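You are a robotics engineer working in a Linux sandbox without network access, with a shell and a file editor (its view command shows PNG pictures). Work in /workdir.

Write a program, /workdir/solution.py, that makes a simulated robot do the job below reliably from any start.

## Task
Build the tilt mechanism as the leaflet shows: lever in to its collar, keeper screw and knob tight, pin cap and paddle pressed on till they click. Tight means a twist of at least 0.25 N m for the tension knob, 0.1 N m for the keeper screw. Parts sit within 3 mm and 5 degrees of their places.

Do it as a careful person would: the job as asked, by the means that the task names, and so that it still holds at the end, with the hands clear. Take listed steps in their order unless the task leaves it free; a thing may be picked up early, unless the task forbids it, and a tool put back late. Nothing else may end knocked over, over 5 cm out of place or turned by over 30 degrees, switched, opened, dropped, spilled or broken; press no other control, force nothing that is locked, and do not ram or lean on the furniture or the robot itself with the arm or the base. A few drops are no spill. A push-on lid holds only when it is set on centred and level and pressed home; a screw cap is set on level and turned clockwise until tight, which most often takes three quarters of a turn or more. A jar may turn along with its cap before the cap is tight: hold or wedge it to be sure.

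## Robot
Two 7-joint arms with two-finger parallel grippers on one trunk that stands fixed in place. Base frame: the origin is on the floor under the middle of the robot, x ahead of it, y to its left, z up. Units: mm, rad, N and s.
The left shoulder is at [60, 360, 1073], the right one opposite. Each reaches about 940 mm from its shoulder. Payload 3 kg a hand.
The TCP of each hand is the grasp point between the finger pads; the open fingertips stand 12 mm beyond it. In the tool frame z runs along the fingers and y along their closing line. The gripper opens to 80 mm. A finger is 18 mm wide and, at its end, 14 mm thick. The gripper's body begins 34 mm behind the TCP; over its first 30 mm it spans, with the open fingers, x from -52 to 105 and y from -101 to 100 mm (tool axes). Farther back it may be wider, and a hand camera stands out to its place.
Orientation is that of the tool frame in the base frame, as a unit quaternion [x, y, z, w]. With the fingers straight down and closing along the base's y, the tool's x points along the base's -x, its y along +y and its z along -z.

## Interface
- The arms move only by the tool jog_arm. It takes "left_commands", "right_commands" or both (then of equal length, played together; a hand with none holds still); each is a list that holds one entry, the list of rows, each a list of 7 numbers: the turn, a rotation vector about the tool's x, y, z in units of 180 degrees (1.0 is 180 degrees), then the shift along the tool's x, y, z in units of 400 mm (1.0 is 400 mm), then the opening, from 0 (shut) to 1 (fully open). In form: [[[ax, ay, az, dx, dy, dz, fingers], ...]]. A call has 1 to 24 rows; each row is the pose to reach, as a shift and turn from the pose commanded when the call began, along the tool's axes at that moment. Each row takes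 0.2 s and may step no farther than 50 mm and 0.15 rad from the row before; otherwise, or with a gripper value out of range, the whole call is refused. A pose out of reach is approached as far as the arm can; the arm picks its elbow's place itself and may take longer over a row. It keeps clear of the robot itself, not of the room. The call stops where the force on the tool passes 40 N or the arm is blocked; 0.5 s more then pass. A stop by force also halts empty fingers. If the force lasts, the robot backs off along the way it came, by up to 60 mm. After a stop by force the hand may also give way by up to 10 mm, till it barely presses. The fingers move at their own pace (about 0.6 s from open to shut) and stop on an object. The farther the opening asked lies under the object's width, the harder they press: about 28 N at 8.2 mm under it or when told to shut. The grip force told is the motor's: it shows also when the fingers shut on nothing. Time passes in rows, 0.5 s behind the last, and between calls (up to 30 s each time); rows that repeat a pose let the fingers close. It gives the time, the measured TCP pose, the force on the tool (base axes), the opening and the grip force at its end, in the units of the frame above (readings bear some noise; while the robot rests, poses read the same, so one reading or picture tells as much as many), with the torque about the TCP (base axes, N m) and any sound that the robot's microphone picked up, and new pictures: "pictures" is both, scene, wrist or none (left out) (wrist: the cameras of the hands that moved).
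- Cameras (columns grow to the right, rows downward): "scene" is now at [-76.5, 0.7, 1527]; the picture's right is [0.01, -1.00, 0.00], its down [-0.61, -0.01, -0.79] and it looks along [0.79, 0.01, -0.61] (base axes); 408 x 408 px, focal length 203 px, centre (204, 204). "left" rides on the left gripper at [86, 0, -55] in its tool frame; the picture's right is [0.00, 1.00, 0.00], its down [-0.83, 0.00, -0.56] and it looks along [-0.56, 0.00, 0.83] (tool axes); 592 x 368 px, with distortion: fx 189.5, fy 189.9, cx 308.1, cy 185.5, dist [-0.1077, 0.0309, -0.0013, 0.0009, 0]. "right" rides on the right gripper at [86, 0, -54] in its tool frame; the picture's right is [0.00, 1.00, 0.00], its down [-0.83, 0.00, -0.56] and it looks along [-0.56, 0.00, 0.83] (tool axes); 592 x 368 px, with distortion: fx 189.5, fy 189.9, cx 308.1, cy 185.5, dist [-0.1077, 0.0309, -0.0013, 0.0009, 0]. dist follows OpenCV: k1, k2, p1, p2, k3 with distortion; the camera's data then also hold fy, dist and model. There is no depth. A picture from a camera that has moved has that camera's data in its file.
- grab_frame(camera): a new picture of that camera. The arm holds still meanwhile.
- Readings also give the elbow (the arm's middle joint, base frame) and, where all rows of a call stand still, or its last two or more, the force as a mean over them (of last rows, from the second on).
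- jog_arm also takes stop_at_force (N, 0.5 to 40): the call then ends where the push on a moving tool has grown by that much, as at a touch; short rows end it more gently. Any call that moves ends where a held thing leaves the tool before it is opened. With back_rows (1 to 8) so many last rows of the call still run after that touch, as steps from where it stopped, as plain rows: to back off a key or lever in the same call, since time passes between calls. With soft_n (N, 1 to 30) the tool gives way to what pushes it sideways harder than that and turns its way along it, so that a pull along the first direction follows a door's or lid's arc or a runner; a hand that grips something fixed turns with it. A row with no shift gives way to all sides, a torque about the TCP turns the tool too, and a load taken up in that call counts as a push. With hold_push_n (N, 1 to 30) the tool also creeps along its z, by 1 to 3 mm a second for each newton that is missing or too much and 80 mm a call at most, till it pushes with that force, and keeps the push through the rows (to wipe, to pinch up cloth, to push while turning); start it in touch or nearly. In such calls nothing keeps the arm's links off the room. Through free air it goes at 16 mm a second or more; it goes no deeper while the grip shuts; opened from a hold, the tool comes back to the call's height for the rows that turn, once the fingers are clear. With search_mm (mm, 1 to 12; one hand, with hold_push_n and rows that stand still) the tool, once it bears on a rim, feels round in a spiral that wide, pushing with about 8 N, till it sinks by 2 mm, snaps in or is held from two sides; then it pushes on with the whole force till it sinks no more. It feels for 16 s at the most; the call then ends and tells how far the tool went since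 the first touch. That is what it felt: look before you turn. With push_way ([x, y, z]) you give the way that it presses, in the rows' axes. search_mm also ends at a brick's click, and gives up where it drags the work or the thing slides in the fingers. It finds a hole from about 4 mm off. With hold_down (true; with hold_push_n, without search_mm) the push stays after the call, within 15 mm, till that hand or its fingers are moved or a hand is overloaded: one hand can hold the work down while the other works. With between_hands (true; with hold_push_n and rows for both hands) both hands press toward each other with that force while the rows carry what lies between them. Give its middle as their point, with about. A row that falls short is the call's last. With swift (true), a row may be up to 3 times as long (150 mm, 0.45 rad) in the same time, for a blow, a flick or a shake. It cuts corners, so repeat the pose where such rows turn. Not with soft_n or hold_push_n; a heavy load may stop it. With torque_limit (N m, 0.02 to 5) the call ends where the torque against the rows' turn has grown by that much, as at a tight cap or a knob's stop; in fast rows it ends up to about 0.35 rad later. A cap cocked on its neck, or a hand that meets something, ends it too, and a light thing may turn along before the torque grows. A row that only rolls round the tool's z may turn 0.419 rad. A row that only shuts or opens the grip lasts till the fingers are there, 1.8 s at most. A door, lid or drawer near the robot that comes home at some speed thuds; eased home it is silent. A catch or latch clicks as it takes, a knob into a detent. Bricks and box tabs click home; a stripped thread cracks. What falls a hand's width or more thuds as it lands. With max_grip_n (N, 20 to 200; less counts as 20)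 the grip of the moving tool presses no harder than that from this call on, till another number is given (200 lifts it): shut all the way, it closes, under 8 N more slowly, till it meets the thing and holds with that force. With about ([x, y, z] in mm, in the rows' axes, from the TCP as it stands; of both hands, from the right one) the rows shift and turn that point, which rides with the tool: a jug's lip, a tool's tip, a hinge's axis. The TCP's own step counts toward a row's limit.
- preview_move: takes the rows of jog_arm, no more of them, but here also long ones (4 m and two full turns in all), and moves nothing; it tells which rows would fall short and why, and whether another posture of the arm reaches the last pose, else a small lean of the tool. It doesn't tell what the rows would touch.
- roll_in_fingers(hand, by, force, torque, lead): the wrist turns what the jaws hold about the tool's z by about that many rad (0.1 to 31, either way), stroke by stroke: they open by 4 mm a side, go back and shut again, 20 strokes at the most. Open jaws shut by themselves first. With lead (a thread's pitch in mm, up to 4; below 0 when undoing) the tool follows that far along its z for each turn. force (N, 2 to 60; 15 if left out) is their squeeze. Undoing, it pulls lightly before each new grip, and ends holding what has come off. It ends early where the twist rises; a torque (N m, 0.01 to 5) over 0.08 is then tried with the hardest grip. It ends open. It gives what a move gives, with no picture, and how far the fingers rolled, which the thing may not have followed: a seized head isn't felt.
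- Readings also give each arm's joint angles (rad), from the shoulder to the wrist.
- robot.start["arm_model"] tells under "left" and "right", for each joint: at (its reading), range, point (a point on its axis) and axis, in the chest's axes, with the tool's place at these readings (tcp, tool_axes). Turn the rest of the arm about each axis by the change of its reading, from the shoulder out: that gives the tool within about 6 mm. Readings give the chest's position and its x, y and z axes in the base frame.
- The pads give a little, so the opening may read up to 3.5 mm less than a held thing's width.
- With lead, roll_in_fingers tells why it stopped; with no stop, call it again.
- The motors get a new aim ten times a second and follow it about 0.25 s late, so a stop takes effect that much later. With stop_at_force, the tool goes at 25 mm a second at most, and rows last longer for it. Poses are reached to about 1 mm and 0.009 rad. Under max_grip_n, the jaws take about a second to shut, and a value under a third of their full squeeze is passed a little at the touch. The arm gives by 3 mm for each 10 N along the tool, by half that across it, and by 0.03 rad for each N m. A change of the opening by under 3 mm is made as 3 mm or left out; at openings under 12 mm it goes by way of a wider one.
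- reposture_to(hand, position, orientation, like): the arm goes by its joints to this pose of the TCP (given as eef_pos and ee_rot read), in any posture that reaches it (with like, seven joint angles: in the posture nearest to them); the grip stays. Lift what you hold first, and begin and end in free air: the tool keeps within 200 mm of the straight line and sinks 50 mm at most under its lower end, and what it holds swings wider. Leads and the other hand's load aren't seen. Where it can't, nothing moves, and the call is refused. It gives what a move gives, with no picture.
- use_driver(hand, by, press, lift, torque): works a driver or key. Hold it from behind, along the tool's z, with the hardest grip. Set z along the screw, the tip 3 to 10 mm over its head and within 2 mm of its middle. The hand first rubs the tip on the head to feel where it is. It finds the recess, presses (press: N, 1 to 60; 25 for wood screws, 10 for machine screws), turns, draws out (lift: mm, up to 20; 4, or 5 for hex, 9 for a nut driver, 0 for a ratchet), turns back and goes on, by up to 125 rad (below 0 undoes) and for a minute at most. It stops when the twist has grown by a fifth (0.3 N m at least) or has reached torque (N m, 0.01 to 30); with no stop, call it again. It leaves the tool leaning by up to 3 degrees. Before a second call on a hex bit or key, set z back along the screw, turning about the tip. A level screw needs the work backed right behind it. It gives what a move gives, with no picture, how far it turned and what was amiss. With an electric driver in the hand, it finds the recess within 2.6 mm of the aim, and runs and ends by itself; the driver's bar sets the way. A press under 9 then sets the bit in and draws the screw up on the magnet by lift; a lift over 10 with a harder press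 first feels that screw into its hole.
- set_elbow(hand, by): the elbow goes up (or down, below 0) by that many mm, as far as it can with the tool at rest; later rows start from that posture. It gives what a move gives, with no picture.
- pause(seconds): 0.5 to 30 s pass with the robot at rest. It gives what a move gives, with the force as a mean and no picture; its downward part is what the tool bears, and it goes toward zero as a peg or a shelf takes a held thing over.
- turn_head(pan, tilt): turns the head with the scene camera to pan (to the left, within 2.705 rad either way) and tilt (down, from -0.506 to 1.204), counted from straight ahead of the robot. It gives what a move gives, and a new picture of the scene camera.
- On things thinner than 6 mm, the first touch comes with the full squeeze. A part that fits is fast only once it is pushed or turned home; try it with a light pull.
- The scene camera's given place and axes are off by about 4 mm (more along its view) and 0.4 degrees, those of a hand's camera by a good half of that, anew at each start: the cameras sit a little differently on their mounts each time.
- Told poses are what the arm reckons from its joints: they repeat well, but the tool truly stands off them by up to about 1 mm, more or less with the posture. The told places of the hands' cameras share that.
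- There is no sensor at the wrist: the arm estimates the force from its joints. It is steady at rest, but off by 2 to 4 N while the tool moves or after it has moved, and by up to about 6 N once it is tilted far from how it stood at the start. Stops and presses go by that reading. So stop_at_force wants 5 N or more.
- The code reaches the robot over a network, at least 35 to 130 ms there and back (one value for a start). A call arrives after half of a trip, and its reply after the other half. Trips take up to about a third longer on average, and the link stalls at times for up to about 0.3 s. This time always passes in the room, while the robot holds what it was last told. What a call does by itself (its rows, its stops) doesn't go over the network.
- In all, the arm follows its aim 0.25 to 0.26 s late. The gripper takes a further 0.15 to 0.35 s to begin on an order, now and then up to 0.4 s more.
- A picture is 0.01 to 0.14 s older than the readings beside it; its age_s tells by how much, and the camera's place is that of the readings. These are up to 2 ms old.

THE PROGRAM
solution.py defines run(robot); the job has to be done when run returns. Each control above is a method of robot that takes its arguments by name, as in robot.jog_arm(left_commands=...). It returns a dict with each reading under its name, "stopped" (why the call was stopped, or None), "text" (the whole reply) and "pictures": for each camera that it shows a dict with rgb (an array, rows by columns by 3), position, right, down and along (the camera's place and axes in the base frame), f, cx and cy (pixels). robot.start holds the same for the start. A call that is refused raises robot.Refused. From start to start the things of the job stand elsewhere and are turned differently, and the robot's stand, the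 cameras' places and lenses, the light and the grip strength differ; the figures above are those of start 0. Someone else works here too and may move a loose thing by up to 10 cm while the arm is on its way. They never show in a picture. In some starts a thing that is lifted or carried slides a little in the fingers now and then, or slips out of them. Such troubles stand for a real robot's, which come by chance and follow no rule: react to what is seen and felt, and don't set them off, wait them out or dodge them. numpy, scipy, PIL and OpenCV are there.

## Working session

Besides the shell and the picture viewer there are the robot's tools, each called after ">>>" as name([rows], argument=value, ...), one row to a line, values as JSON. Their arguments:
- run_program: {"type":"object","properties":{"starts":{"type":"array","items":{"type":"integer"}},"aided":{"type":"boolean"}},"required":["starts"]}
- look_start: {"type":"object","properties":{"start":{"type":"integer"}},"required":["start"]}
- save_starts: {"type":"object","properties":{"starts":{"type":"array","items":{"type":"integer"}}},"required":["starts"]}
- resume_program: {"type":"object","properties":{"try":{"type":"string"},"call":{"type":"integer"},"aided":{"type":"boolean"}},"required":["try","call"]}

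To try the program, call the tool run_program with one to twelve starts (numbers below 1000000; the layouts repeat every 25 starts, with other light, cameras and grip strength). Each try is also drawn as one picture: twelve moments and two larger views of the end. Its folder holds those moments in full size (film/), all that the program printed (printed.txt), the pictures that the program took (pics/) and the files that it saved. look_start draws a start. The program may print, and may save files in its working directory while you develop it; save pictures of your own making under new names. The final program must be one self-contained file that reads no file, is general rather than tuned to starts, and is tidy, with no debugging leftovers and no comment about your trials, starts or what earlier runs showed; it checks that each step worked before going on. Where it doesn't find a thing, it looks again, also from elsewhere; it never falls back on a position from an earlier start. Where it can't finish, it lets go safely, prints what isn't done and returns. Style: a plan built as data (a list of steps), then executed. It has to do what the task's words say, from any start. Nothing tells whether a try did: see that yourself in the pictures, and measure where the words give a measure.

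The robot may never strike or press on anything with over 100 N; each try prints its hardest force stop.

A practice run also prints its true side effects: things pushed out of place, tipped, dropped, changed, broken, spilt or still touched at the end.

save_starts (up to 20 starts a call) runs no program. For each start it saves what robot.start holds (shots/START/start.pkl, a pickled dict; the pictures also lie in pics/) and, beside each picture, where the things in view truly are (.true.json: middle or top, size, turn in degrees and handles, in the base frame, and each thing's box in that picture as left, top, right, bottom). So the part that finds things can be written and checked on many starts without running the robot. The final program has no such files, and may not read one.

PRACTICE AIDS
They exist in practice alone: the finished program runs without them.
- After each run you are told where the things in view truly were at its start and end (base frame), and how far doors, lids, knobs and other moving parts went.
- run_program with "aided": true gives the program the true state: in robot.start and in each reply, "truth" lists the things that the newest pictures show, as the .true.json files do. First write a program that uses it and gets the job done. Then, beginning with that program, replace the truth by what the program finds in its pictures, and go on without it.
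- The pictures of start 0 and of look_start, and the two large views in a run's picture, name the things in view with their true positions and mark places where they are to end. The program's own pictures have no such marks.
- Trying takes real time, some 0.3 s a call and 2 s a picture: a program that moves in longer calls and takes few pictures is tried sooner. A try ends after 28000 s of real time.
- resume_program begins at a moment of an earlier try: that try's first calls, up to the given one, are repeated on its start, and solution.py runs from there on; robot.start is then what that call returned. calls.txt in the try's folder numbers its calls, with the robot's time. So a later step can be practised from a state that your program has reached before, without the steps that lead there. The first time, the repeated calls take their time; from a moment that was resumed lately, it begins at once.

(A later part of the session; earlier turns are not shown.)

View /workdir/tmp/v.png

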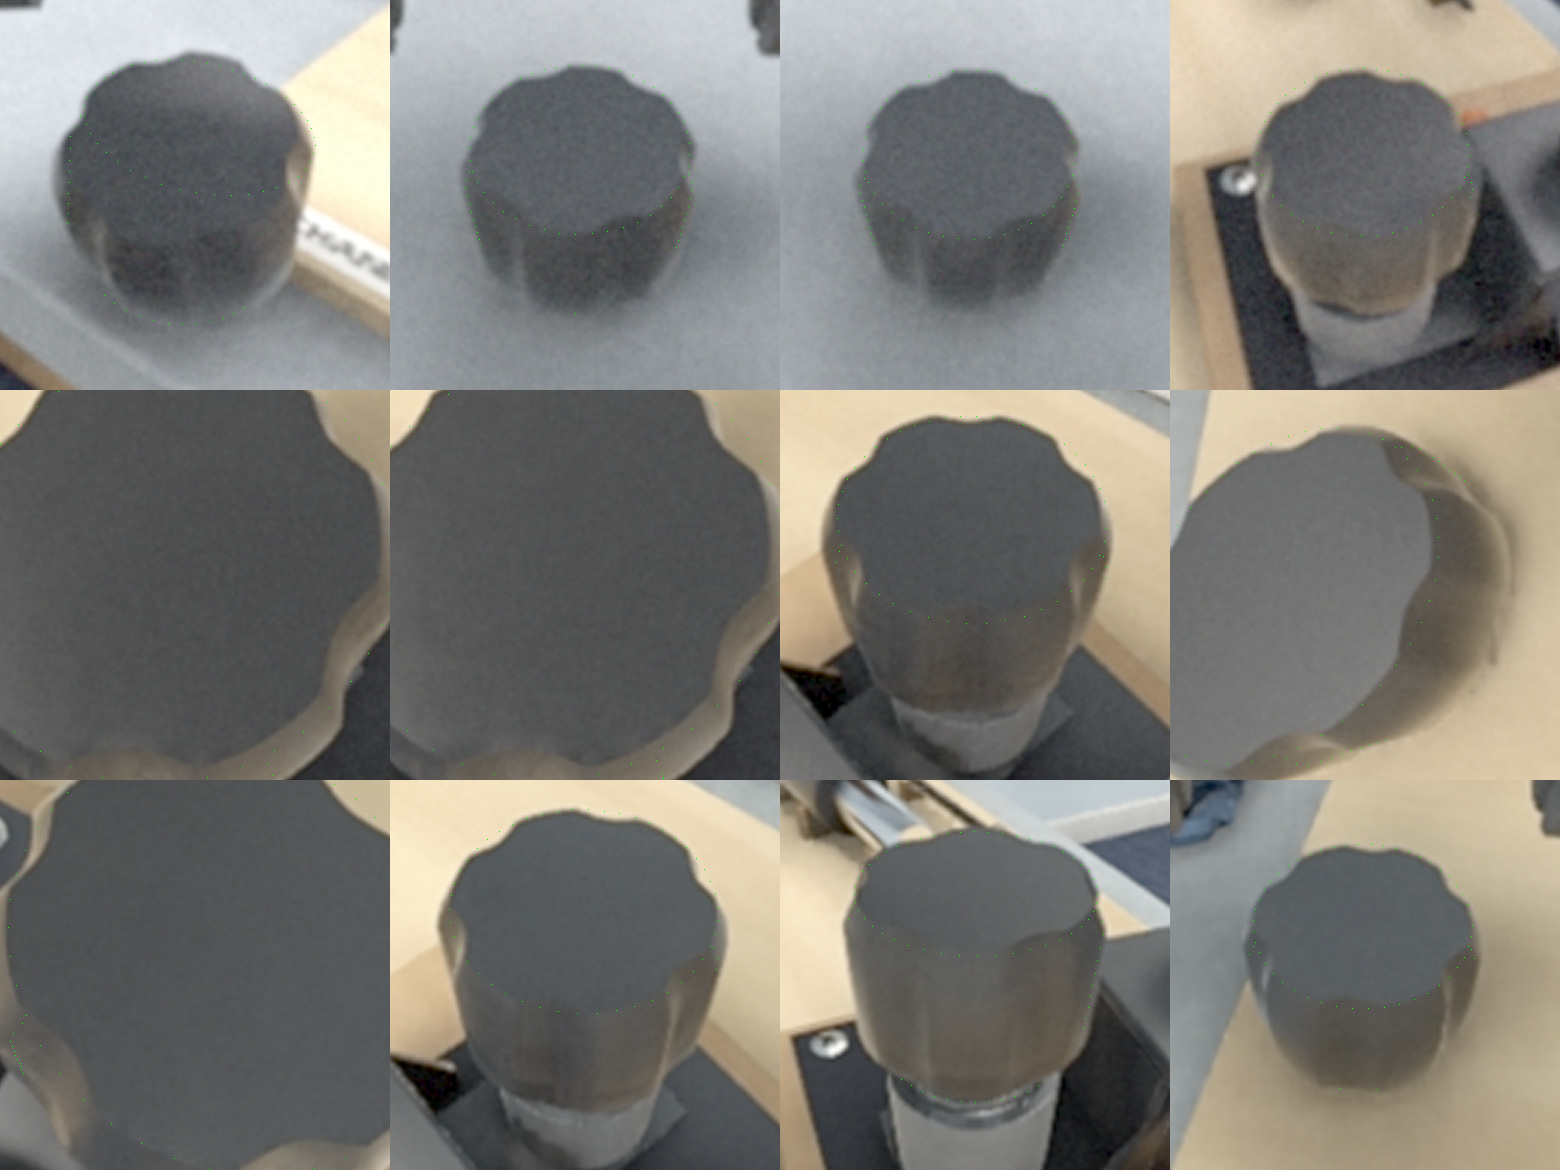

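```bash
cd /workdir; ls; wc -l src/*.py
```

```text
__pycache__
dev
pics
runs
shots
solution.py
src
start0
tmp
  243 src/a_geometry.py
  121 src/b_models.py
  105 src/b_parts.py
  166 src/c_camera.py
  142 src/c_camera2.py
  200 src/d_hand.py
  165 src/e_bench.py
  172 src/f_sight.py
  194 src/g_moves.py
  356 src/h_steps.py
 1864 total
```

```bash
cd /workdir; cat src/a_geometry.py src/b_models.py src/b_parts.py
```

```text
"""Builds the chair tilt mechanism of the leaflet with two arms and their hand cameras.

Every part has a small solid model. The models are found in the pictures by their edges, they tell the
planner where a hand has room, and they give each part's seat on the plate. The job itself is the list
PLAN at the end of this file. Lengths are in mm, angles in degrees unless named otherwise; poses are 4 x 4.
"""
import copy
import itertools
import re
from dataclasses import dataclass, field, replace

import cv2
import numpy as np
from scipy.spatial import cKDTree
from scipy.spatial.transform import Rotation


class Trouble(Exception):
    """Something did not go as planned; the step may be tried again."""


# ---------------------------------------------------------------- poses

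X, Y, Z = np.eye(3)


def norm(v):
    return np.linalg.norm(v, axis=-1)


def unit(v):
    v = np.asarray(v, float)
    return v / np.maximum(norm(v), 1e-9)[..., None]


def shift(*v):
    pose = np.eye(4)
    pose[:3, 3] = np.ravel(v)
    return pose


def turn(axis, degrees):
    pose = np.eye(4)
    pose[:3, :3] = cv2.Rodrigues(unit(axis) * np.radians(degrees))[0]
    return pose


def twist(v):
    """The pose that shifts by v[:3] and turns by the rotation vector v[3:]."""
    return shift(v[:3]) @ turn(v[3:], norm(v[3:]))


def rigid(rotation, origin):
    """A pose from a rotation matrix that may have been rounded."""
    pose = shift(origin)
    pose[:3, :3] = Rotation.from_matrix(rotation).as_matrix()
    return pose


def inv(pose):
    out = np.eye(4)
    out[:3, :3] = pose[:3, :3].T
    out[:3, 3] = -pose[:3, 3] @ pose[:3, :3]
    return out


def apply(pose, points):
    return np.asarray(points, float) @ pose[:3, :3].T + pose[:3, 3]


def rotvec(pose):
    return Rotation.from_matrix(pose[..., :3, :3]).as_rotvec(degrees=True)


def apart(a, b):
    """How far two poses differ; a degree counts as 1 mm."""
    return max(norm(a[:3, 3] - b[:3, 3]), norm(rotvec(inv(a) @ b)))


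def heading(pose):
    return np.degrees(np.arctan2(pose[1, 0], pose[0, 0]))


def angle(a, b):
    return np.degrees(np.arccos(np.clip((unit(a) * unit(b)).sum(-1), -1, 1)))


def swing(a, b):
    """The least turn that takes direction a to direction b."""
    axis = np.cross(a, b)
    return turn(axis if norm(axis) > 1e-9 else frame(a)[:3, 0], angle(a, b))


def frame(z, origin=(0, 0, 0)):
    """A pose whose z axis is the given direction and whose y axis is level."""
    z = unit(z)
    y = unit(np.cross(Z, z)) if abs(z[2]) < 0.9999 else Y
    pose = shift(origin)
    pose[:3, :3] = np.column_stack([np.cross(y, z), y, z])
    return pose


def about(pose, point, rotation):
    return shift(point) @ rotation @ shift(-np.asarray(point)) @ pose


def blend(a, b, share):
    v = rotvec(inv(a) @ b)
    pose = a @ turn(v, norm(v) * share)
    pose[:3, 3] = a[:3, 3] + share * (b[:3, 3] - a[:3, 3])
    return pose


DOWN = turn(Y, 180)


# ---------------------------------------------------------------- solid models

class Shape:
    """A union of convex solids, with the edges that a camera can see and a cloud of surface points."""

    def __init__(self, step=3.0):
        self.step = step
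        self.solids, self.rods = [], []
        self.points = self.tangents = self.cloud = self.corners = np.zeros((0, 3))

    @property
    def middle(self):
        return (self.corners.min(0) + self.corners.max(0)) / 2

    @property
    def size(self):
        return np.ptp(self.corners, axis=0)

    def between(self, low, high):
        return self.cloud[(self.cloud[:, 2] >= low) & (self.cloud[:, 2] <= high)]

    def _edge(self, points, tangents):
        self.points = np.vstack([self.points, points])
        self.tangents = np.vstack([self.tangents, np.broadcast_to(tangents, np.shape(points))])
        return self

    def line(self, a, b):
        a, b = np.array(a, float), np.array(b, float)
        n = int(norm(b - a) / self.step + 0.4)
        return self._edge(a + (b - a) * ((np.arange(n) + 0.5) / max(n, 1))[:, None], unit(b - a))

    def loop(self, corners):
        for i in range(len(corners)):
            self.line(corners[i - 1], corners[i])
        return self

    def ring(self, centre, axis, radius):
        u, v = frame(axis)[:3, :2].T
        n = max(12, int(2 * np.pi * radius / self.step) // 4 * 4)
        t = np.arange(n)[:, None] * 2 * np.pi / n
        return self._edge(centre + radius * (u * np.cos(t) + v * np.sin(t)), v * np.cos(t) - u * np.sin(t))

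    def _solid(self, low, high, normals):
        """Adds the convex solid between two matching outlines."""
        corners = np.vstack([low, high])
        self.solids.append((normals, (corners @ normals.T).max(0)))
        self.corners = np.vstack([self.corners, corners])
        spans = lambda a, b, gap: np.linspace(a, b, int(np.max(norm(b - a)) / gap) + 2)
        rims = [np.vstack([spans(c[i - 1], c[i], 4)[1:] for i in range(len(c))]) for c in (low, high)]
        if len(rims[0]) != len(rims[1]):
            rims = [low, high]
        caps = [spans(r[::2], r.mean(0) + 0 * r[::2], 8).reshape(-1, 3) for r in rims]
        walls = [spans(low, high, 4).reshape(-1, 3), spans(rims[0][::2], rims[1][::2], 8).reshape(-1, 3)]
        cloud = np.vstack([self.cloud, *rims, *walls, *caps])
        self.cloud = cloud[np.sort(np.unique(np.round(cloud / 3), axis=0, return_index=True)[1])]

    def prism(self, outline, low, high, axes=(0, 1, 2), edges=True):
        basis = np.eye(3)[list(axes)]
        a, b = (np.c_[np.array(outline, float), np.full(len(outline), h)] @ basis for h in (low, high))
        sides = unit(np.cross(np.roll(a, -1, 0) - a, basis[2]))
        sides *= np.sign(((a - a.mean(0)) * sides).sum(1))[:, None]
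        self._solid(a, b, np.vstack([sides, basis[2], -basis[2]]))
        if edges:
            self.loop(a).loop(b)
            for p, q in zip(a, b):
                self.line(p, q)
        return self

    def box(self, x, y, z, edges=True):
        return self.prism([(x[0], y[0]), (x[1], y[0]), (x[1], y[1]), (x[0], y[1])], *z, edges=edges)

    def rod(self, low, high, radius, top=None, at=(0, 0), rims=(True, True), edges=True):
        """A cylinder or cone along z."""
        top = radius if top is None else top
        a, b = np.array([*at, low], float), np.array([*at, high], float)
        t = np.arange(16)[:, None] * np.pi / 8
        out = X * np.cos(t) + Y * np.sin(t)
        sides = unit(np.c_[out[:, :2], np.full(16, (radius - top) / (high - low))])
        self._solid(a + out * radius, b + out * top, np.vstack([sides, Z, -Z]))
        if edges:
            self.rods.append((a, b, radius, top))
            for wanted, centre, r in zip(rims, (a, b), (radius, top)):
                if wanted:
                    self.ring(centre, Z, r)
        return self

    def turned(self, *profile):
        """A solid of revolution about z through the given (height, radius) pairs."""
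        profile = [(profile[0][0], 0), *profile, (profile[-1][0], 0)]
        for before, (z0, r0), (z1, r1), after in zip(profile, profile[1:], profile[2:], profile[3:]):
            if z1 > z0:
                self.rod(z0, z1, r0, r1, rims=(before[0] == z0 and before[1] < r0, after[0] == z1 and after[1] < r1))
        return self

    def edges(self, eye):
        """The edge points and their tangents that are seen from eye."""
        points, tangents = [self.points], [self.tangents]
        for a, b, r0, r1 in self.rods:
            n = int((b[2] - a[2]) / self.step + 0.4)
            toward = (eye - a) * (1, 1, 0)
            c = min(r0 / max(norm(toward), 1e-6), 1)
            share = ((np.arange(n) + 0.5) / max(n, 1))[:, None]
            for side in (1, -1):
                out = unit(toward) * c + side * np.cross(Z, unit(toward)) * np.sqrt(1 - c * c)
                points.append(a + (b - a) * share + out * (r0 + (r1 - r0) * share))
                tangents.append(np.tile(unit(b - a + out * (r1 - r0)), (n, 1)))
        points, tangents = np.vstack(points), np.vstack(tangents)
        seen = ~self.hides(points, eye, -0.2)
        return points[seen], tangents[seen]

    def hides(self, points, eye, grow):
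        """Which points have a part of the shape between them and the eye."""
        def crosses(normals, offsets, points):
            rate = normals @ (eye - points).T
            t = ((offsets + grow)[:, None] - normals @ points.T) / np.where(np.abs(rate) < 1e-9, 1e-9, rate)
            return np.where(rate <= -1e-9, t, 0).max(0, initial=0) < np.where(rate > -1e-9, t, 1).min(0, initial=1)

        if not self.solids:
            return np.zeros(len(points), bool)
        hidden = crosses(np.vstack([np.eye(3), -np.eye(3)]), np.r_[self.corners.max(0), -self.corners.min(0)], points)
        if hidden.any():
            hidden[hidden] = np.any([crosses(*solid, points[hidden]) for solid in self.solids], 0)
        return hidden

    def distance(self, points):
        """A lower bound of each point's distance from the shape, negative inside."""
        return np.min([(normals @ points.T - offsets[:, None]).max(0) for normals, offsets in self.solids], 0)


def plate_shape():
    """x runs toward the stud, y to the side of the pin's head, z up from the foot."""
    s = Shape(4).box((-125, 125), (-88, 88), (0, 18)).box((-112.5, 112.5), (-58.4, 45.1), (18, 20.8), edges=False)
    half = [(83.7, 45.1), (83.7, 80.3), (112.5, 80.3), (112.5, -80.3), (83.7, -80.3), (83.7, -58.4)]
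    s.loop([(x, y, 20.5) for x, y in half + [(-x, y) for x, y in half[::-1]]])
    for side in (1, -1):
        s.prism([(-98.2, 20.5), (39.7, 20.5), (39.7, 32), (21.7, 65), (-62.5, 65), (-98.2, 28)],
                *sorted((30.2 * side, 33 * side)), axes=(0, 2, 1))
        for y in (30.2 * side, 33 * side):
            s.ring((PIVOT[0], y, PIVOT[1]), Y, 4.6).ring((LEVER_HOLE[0], y, LEVER_HOLE[1]), Y, 4.3)
        s.ring((98.4, 67.2 * side, 23), Z, 6.6).ring((-98.4, 67.2 * side, 23), Z, 6.6)
    s.rod(20.5, 31.3, 3.1, at=(PEG, 0)).rod(20.5, 82, 3.8, at=(STUD, 0))
    for y in ((-57.6, -54.2), (-36.8, -33.3)):
        s.box((-87.3, -63.4), y, (55.7, 58))
    return s.box((-87.3, -63.4), (-57.6, -33.3), (20.5, 55.7)).ring((*SCREW_HOLE, 55.7), Z, 2.7)


def housing_shape():
    s = Shape(3).box((-75, 8.4), (-28.8, 28.8), (0, 50.7)).box((8.4, 74.8), (-24.4, 24.4), (0, 3.6))
    s.rod(50.7, 77.2, 19.5, at=(SOCKET, 0)).ring((SOCKET, 0, 77.2), Z, 15.2).ring((51.2, 0, 5.5), Z, 10.3)
    for y in (-28.8, 28.8):
        s.ring((-9.4, y, 22.3), Y, 4.3).ring((-61.5, y, 31), Y, 4.3)
    return s


def keeper_shape():
    s = Shape(2).box((-26.2, -0.9), (-7.6, 7.6), (18, 40.3)).box((-0.9, 25.9), (-7.6, 7.6), (18, 20.5))
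    s.box((-26.2, -18.5), (-7.6, 7.6), (0, 18)).box((-9.2, -0.9), (-7.6, 7.6), (0, 18))
    return s.ring((15.9, 0, 20.5), Z, 3)


def paddle_shape():
    outline = [(-9, 24), (9, 24), (21.3, 41), (21.3, 70.5), (15, 77), (-15, 77), (-21.3, 70.5), (-21.3, 41)]
    return Shape(3).prism(outline, -7.7, 7.7, axes=(1, 2, 0)).rod(0, 24, 7.5)


def gripper_shape(opening):
    """In the tool's frame; all but the fingers is drawn a little too large."""
    s = Shape().prism([(-21, -32), (21, -32), (34, -72), (34, -122), (-34, -122), (-34, -72)], -106, 106, (0, 2, 1), False)
    for side in (1, -1):
        y = lambda d: side * (opening / 2 + d)
        s.box((-9.2, 9.2), sorted((y(0), y(14))), (-5, 12.4), False)
        s.prism([(y(8), -5), (y(14), -5), (y(26), -24), (y(26), -34), (y(10), -34)], -10.5, 10.5, (1, 2, 0), False)
    s.box((-55, -25), (-27, 27), (-86, -34), False).box((20, 78), (-83, -20), (-150, -103), False)
    s.prism([(73, -56), (93, -42), (117, -66), (100, -86), (30, -104), (30, -83)], -22, 22, (0, 2, 1), False)
    return s.rod(-290, -100, 50, edges=False)


def board_shape():
    """The parts board with its cradles and its label; z is 0 on its top."""
    s = Shape(10).loop([(-175, -450, 0), (175, -450, 0), (175, 450, 0), (-175, 450, 0)])
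    for x, half, places, top in ((-134, 10, (295, 340), 15), (-139, 10, (-110, -265), 15),
                                 (-78, 21, (-155,), 30), (-78, 31, (-243, -310), 30)):
        for y in places:
            s.box((x - half, x + half), (y - 6, y + 6), (0, top), False)
    s.box((-155, -125), (-395, -365), (0, 16), False).rod(0, 7, 10, at=(-5, 325), edges=False)
    return s.box((-174, -154), (314, 444), (-2, -1), False)


def surroundings_shape():
    """The room that the leaflet and the cloth take up behind the board."""
    s = Shape().prism([(190, -9), (400, -9), (400, 300), (365, 300)], -230, 230, (0, 2, 1), False)
    return s.box((60, 300), (480, 700), (-9, 80), False)


def pad_marks(opening):
    """The edges between the dark pads and the fingers, as the hand's own camera sees them."""
    s = Shape(1.5)
    for side in (1, -1):
        inner, outer = side * (opening / 2 + 2), side * (opening / 2 + 9)
        s.line((9.6, inner, 8), (9.6, outer, 8)).line((9.6, outer, 7), (9.6, outer, -4.8))
        s.line((8.6, outer, -5.85), (-8.6, outer, -5.85)).line((-9.6, outer - side, -5.85), (-9.6, inner + side, -5.85))
    return s


# Places on the plate and in the housing.
PEG, STUD, SOCKET = -20.3, 66.3, -35.5
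PIVOT, LEVER_HOLE, SCREW_HOLE = (5.8, 43), (-46.2, 52), (-75.3, -45.5)

# Round parts have their z along their axis and their origin at the end that goes in first.
SHAPES = {
    "board": board_shape(),
    "surroundings": surroundings_shape(),
    "plate": plate_shape(),
    "stop": Shape(2).rod(0, 14, 11).ring((0, 0, 14), Z, 4.3),
    "housing": housing_shape(),
    "pin": Shape(2).turned((0, 2.3), (4, 3.9), (78, 3.9), (78, 7.9), (91.5, 7.9)),
    "cap": Shape(1.5).turned((0, 8.4), (15.2, 8.4), (16.7, 7)),
    "spring": Shape(2.5).rod(0, 39.2, 17).ring((0, 0, 39.2), Z, 13.1),
    "sleeve": Shape(3).rod(0, 37, 23).ring((0, 0, 37), Z, 18.5),
    "washer": Shape(2).rod(0, 4.8, 17.1).ring((0, 0, 4.8), Z, 5.3),
    "knob": Shape(3).turned((0, 16), (4, 16), (4, 24.3), (9, 26.7), (37, 26.7), (42, 24.3)),
    "lever": Shape(3).turned((0, 2.4), (5, 3.8), (74, 3.8), (74, 8.7), (77.3, 8.7), (77.3, 3.8), (220, 3.8)),
    "keeper": keeper_shape(),
    "screw": Shape(1).turned((0, 2.35), (11.7, 2.35), (11.7, 4.8), (14.5, 4.8), (15.6, 3.7)),
    "paddle": paddle_shape(),
    "gas lift": Shape(4).turned((0, 12), (25, 13.9), (85, 13.9), (85, 24.4), (200, 24.4)),
    "screwdriver": Shape(3).turned((0, 1.2), (4, 2.3), (101, 2.3), (101, 10.3), (105, 12.7), (124, 12.5), (150, 16),
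                                   (194, 16.8), (203, 10)).ring((0, 0, 124), Z, 12.6).ring((0, 0, 190), Z, 16.8),
}

SEATS = {
    "stop": shift(PEG, 0, 21),
    "housing": shift(14.8, 0, 21),
    "pin": frame(Y, (PIVOT[0], -45, PIVOT[1])),
    "cap": frame(-Y, (PIVOT[0], -33.3, PIVOT[1])),
    "spring": shift(STUD, 0, 25),
    "sleeve": shift(STUD, 0, 25),
    "washer": shift(STUD, 0, 65),
    "knob": shift(STUD, 0, 70),
    "lever": frame(-Y, (LEVER_HOLE[0], 41, LEVER_HOLE[1])),
    "keeper": shift(SCREW_HOLE[0] + 15.9, SCREW_HOLE[1], 37.7) @ turn(Z, 180),
    "screw": shift(*SCREW_HOLE, 46.5),
    "paddle": frame(-Y, (LEVER_HOLE[0], -157.3, LEVER_HOLE[1])),
    "gas lift": shift(14.8 + SOCKET, 0, 72),
}

BOARD, TABLE = 749.0, 740.0
WORK = shift(-70, 55, 0) @ turn(Z, -10)  # the place on the board where both hands reach all round the plate


# ---------------------------------------------------------------- the parts: how they look, lie, are held and go in

@dataclass(eq=False)
class Grip:
    pose: np.ndarray  # the tool in the part's frame
    width: float
    cost: float = 0
    rough: bool = False  # good only for moving the part to a better place
    doubt: float = 0  # how much narrower than width the part may turn out between the fingers


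@dataclass
class Part:
    hand: str
    paints: list  # colours, each with the range of z that has it
    rests: list  # how it may lie: the slope of its z and its spin about it; the proper way comes first
    spin: float  # it is the same when turned about its z by this much
    grips: list
    way: list = ()  # the shifts from its seat through which it goes in
    home: float = 3  # how far short of the way's last point it may stop
    cradle: np.ndarray = None  # where the board keeps it
    squeeze: float = 0  # the opening asked to hold it

    @property
    def turns(self):
        return [turn(Z, degrees) for degrees in np.arange(0, 360, self.spin)]


def grips(z, width, pitches, spins=(0,), at=(0, 0), x=0, back=0, cost=0, **kind):
    """Grips across a part at the height z, the first pitch and spin being the best. Pitch 0 is from its top."""
    return [Grip(shift(*at, z) @ turn(Z, spin) @ turn(Y, pitch) @ DOWN @ shift(x, 0, -back), width,
                 cost + 0.7 * i + 0.1 * j, **kind) for i, pitch in enumerate(pitches) for j, spin in enumerate(spins)]


def straight(start, end=0):
    return [(0, 0, start), (0, 0, end)]


def lowest(name, pose):
    return apply(pose, SHAPES[name].corners)[:, 2].min()


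def grounded(name, pose, height):
    return shift(0, 0, height - lowest(name, pose)) @ pose


def resting(name, slope, spin):
    """The pose of a part that lies on a floor at the origin."""
    pose = turn(Y, 90 - slope) @ turn(Z, spin)
    return grounded(name, shift(-apply(pose, SHAPES[name].middle)) @ pose, 0)


UPRIGHT, LYING, INVERTED = (90, 0), (0, 0), (-90, 0)
DARK, GREY = [("dark", 0, 999)], [("grey", 0, 999)]
TUMBLED = (45, -45, 60, -60, 90, -90, 135, -135)
SCOOPS = [Grip(shift(0, 0, 9) @ turn(Y, 76) @ turn(Z, spin) @ DOWN @ shift(x, 0, -9.6), 15, 2 + abs(x) / 4 + np.sin(np.radians(spin)) ** 2,
               rough=True, doubt=11) for spin in range(0, 360, 15) for x in (0, 4, -4, 7, -7)]

# In the order in which they are looked for: what is easy to tell comes first.
PARTS = {
    "plate": Part("left", [("dark", 19, 21)], [UPRIGHT], 360,
                  grips(55, 66, (0, -12, 12, -24, 24), (0, 180), at=(-5, 0))),
    "gas lift": Part("right", [("grey", 0, 85), ("dark", 85, 200)], [LYING], 7.5,
                     grips(128, 49, (90, -90)), straight(36), 8, cradle=frame(-Y, (-78, -140, 28))),
    "housing": Part("left", DARK, [UPRIGHT, (0, 90), (0, -90)], 360,
                    grips(66, 39, (0,), (90, 270, 75, 105, 255, 285), at=(SOCKET, 0))
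                    + grips(68, 39, (-15, -28, 15), (90, 270), at=(SOCKET, 0), cost=1)
                    + grips(68, 39, (0, -15, -28), (45, 135, 225, 315, 0, 180), at=(SOCKET, 0), cost=2, rough=True)
                    + grips(69, 39, TUMBLED[:4], (90, 270), at=(SOCKET, 0), cost=4), straight(68)),
    "screwdriver": Part("right", [("red", 101, 124), ("dark", 124, 190)], [(2.3, 0)], 7.5,
                        grips(147, 32, (-90,), back=6)),
    "paddle": Part("right", DARK, [LYING], 180,
                   grips(12, 15, (90, 75), (0, 5, -5, 7, -7), back=9)
                   + grips(55, 42.6, (90, -90, 75, -75), back=8, cost=2, rough=True), straight(30), 12),
    "lever": Part("right", DARK, [LYING], 7.5, grips(118, 7.6, (90, 75), back=6.5) + grips(118, 7.6, (90, -90), back=9.5, cost=2),
                  straight(86), 2, cradle=frame(-Y, (-139, -80, 14))),
    "pin": Part("left", GREY, [(3, 0)], 15, grips(85, 15.8, (-50, -60, -70), x=-5.7, back=8.7)
                + grips(50, 7.8, (-90, 90), back=8, cost=2, rough=True), straight(90), 4, cradle=frame(Y, (-134, 275.3, 14))),
    "washer": Part("left", GREY, [UPRIGHT], 15, grips(11, 34.2, (0,)) + grips(13.4, 34.2, (0,), cost=2), straight(24), 6,
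                   cradle=shift(-5, 325, 7)),
    "stop": Part("left", [("red", 0, 99)], [UPRIGHT, LYING], 7.5,
                 grips(15, 22, (0,)) + grips(16.3, 22, (-15, -28, 15), cost=1, rough=True)
                 + grips(7, 22, (60, -60, 90), back=7, cost=3, rough=True), straight(50), 8, squeeze=19.5),
    "cap": Part("right", [("orange", 0, 99)], [UPRIGHT, LYING], 15,
                grips(17, 16.8, (-28,)) + grips(16.5, 16.8, (0, -15, 15), cost=1, rough=True)
                + grips(11, 16.8, (-75, -60), back=9, cost=3) + grips(9, 16.8, (60, 90), back=9, cost=4, rough=True), straight(22), 6),
    "keeper": Part("right", GREY, [UPRIGHT, (0, 90), (0, -90)], 360,
                   grips(38, 25.3, (-10, -20, -30), (-90,), at=(-13.5, 0)) + grips(38, 25.3, (10, 20), (90,), at=(-13.5, 0), cost=2)
                   + grips(36, 15.2, (0, -20, 20), (0, 180), at=(-13.5, 0), cost=2, rough=True)
                   + grips(33, 25.3, (-60, 60, -90, 90), (-90, 90), at=(-13.5, 0), back=9, cost=4, rough=True),
                   [(0, 1.5, 26), (0, 1.5, 9), (0, 0, 6), (0, 0, 0)], 4.5),
    "sleeve": Part("left", GREY, [UPRIGHT, LYING], 15,
                   grips(36, 46, (0, -15, -28, 15)) + grips(26, 46, TUMBLED, back=6, cost=3), straight(64), 8),
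    "spring": Part("left", GREY, [UPRIGHT, LYING], 15,
                   grips(36, 34, (0, -15, -28, 15)) + grips(28, 34, TUMBLED, back=4, cost=3), straight(64), 2.5),
    "knob": Part("left", DARK, [UPRIGHT, LYING], 15,
                 grips(32, 52.5, (0,), doubt=2) + grips(34, 52.5, (-15, -28, 15), cost=1, rough=True, doubt=2)
                 + grips(28, 52.5, TUMBLED, back=7, cost=3, rough=True, doubt=2), straight(20, 10), 2.5),
    "screw": Part("right", [("speck", 0, 99)], [(14, 0), INVERTED], 15,
                  grips(13.4, 9.6, (76,), x=5.5, back=8.3) + SCOOPS
                  + [grip for x in (0, 5, -5) for grip in grips(5, 4.7, (155, 180, 205), x=x, back=6.5, cost=2 + abs(x), rough=True)],
                  straight(17, 7.5), 2),
}
```

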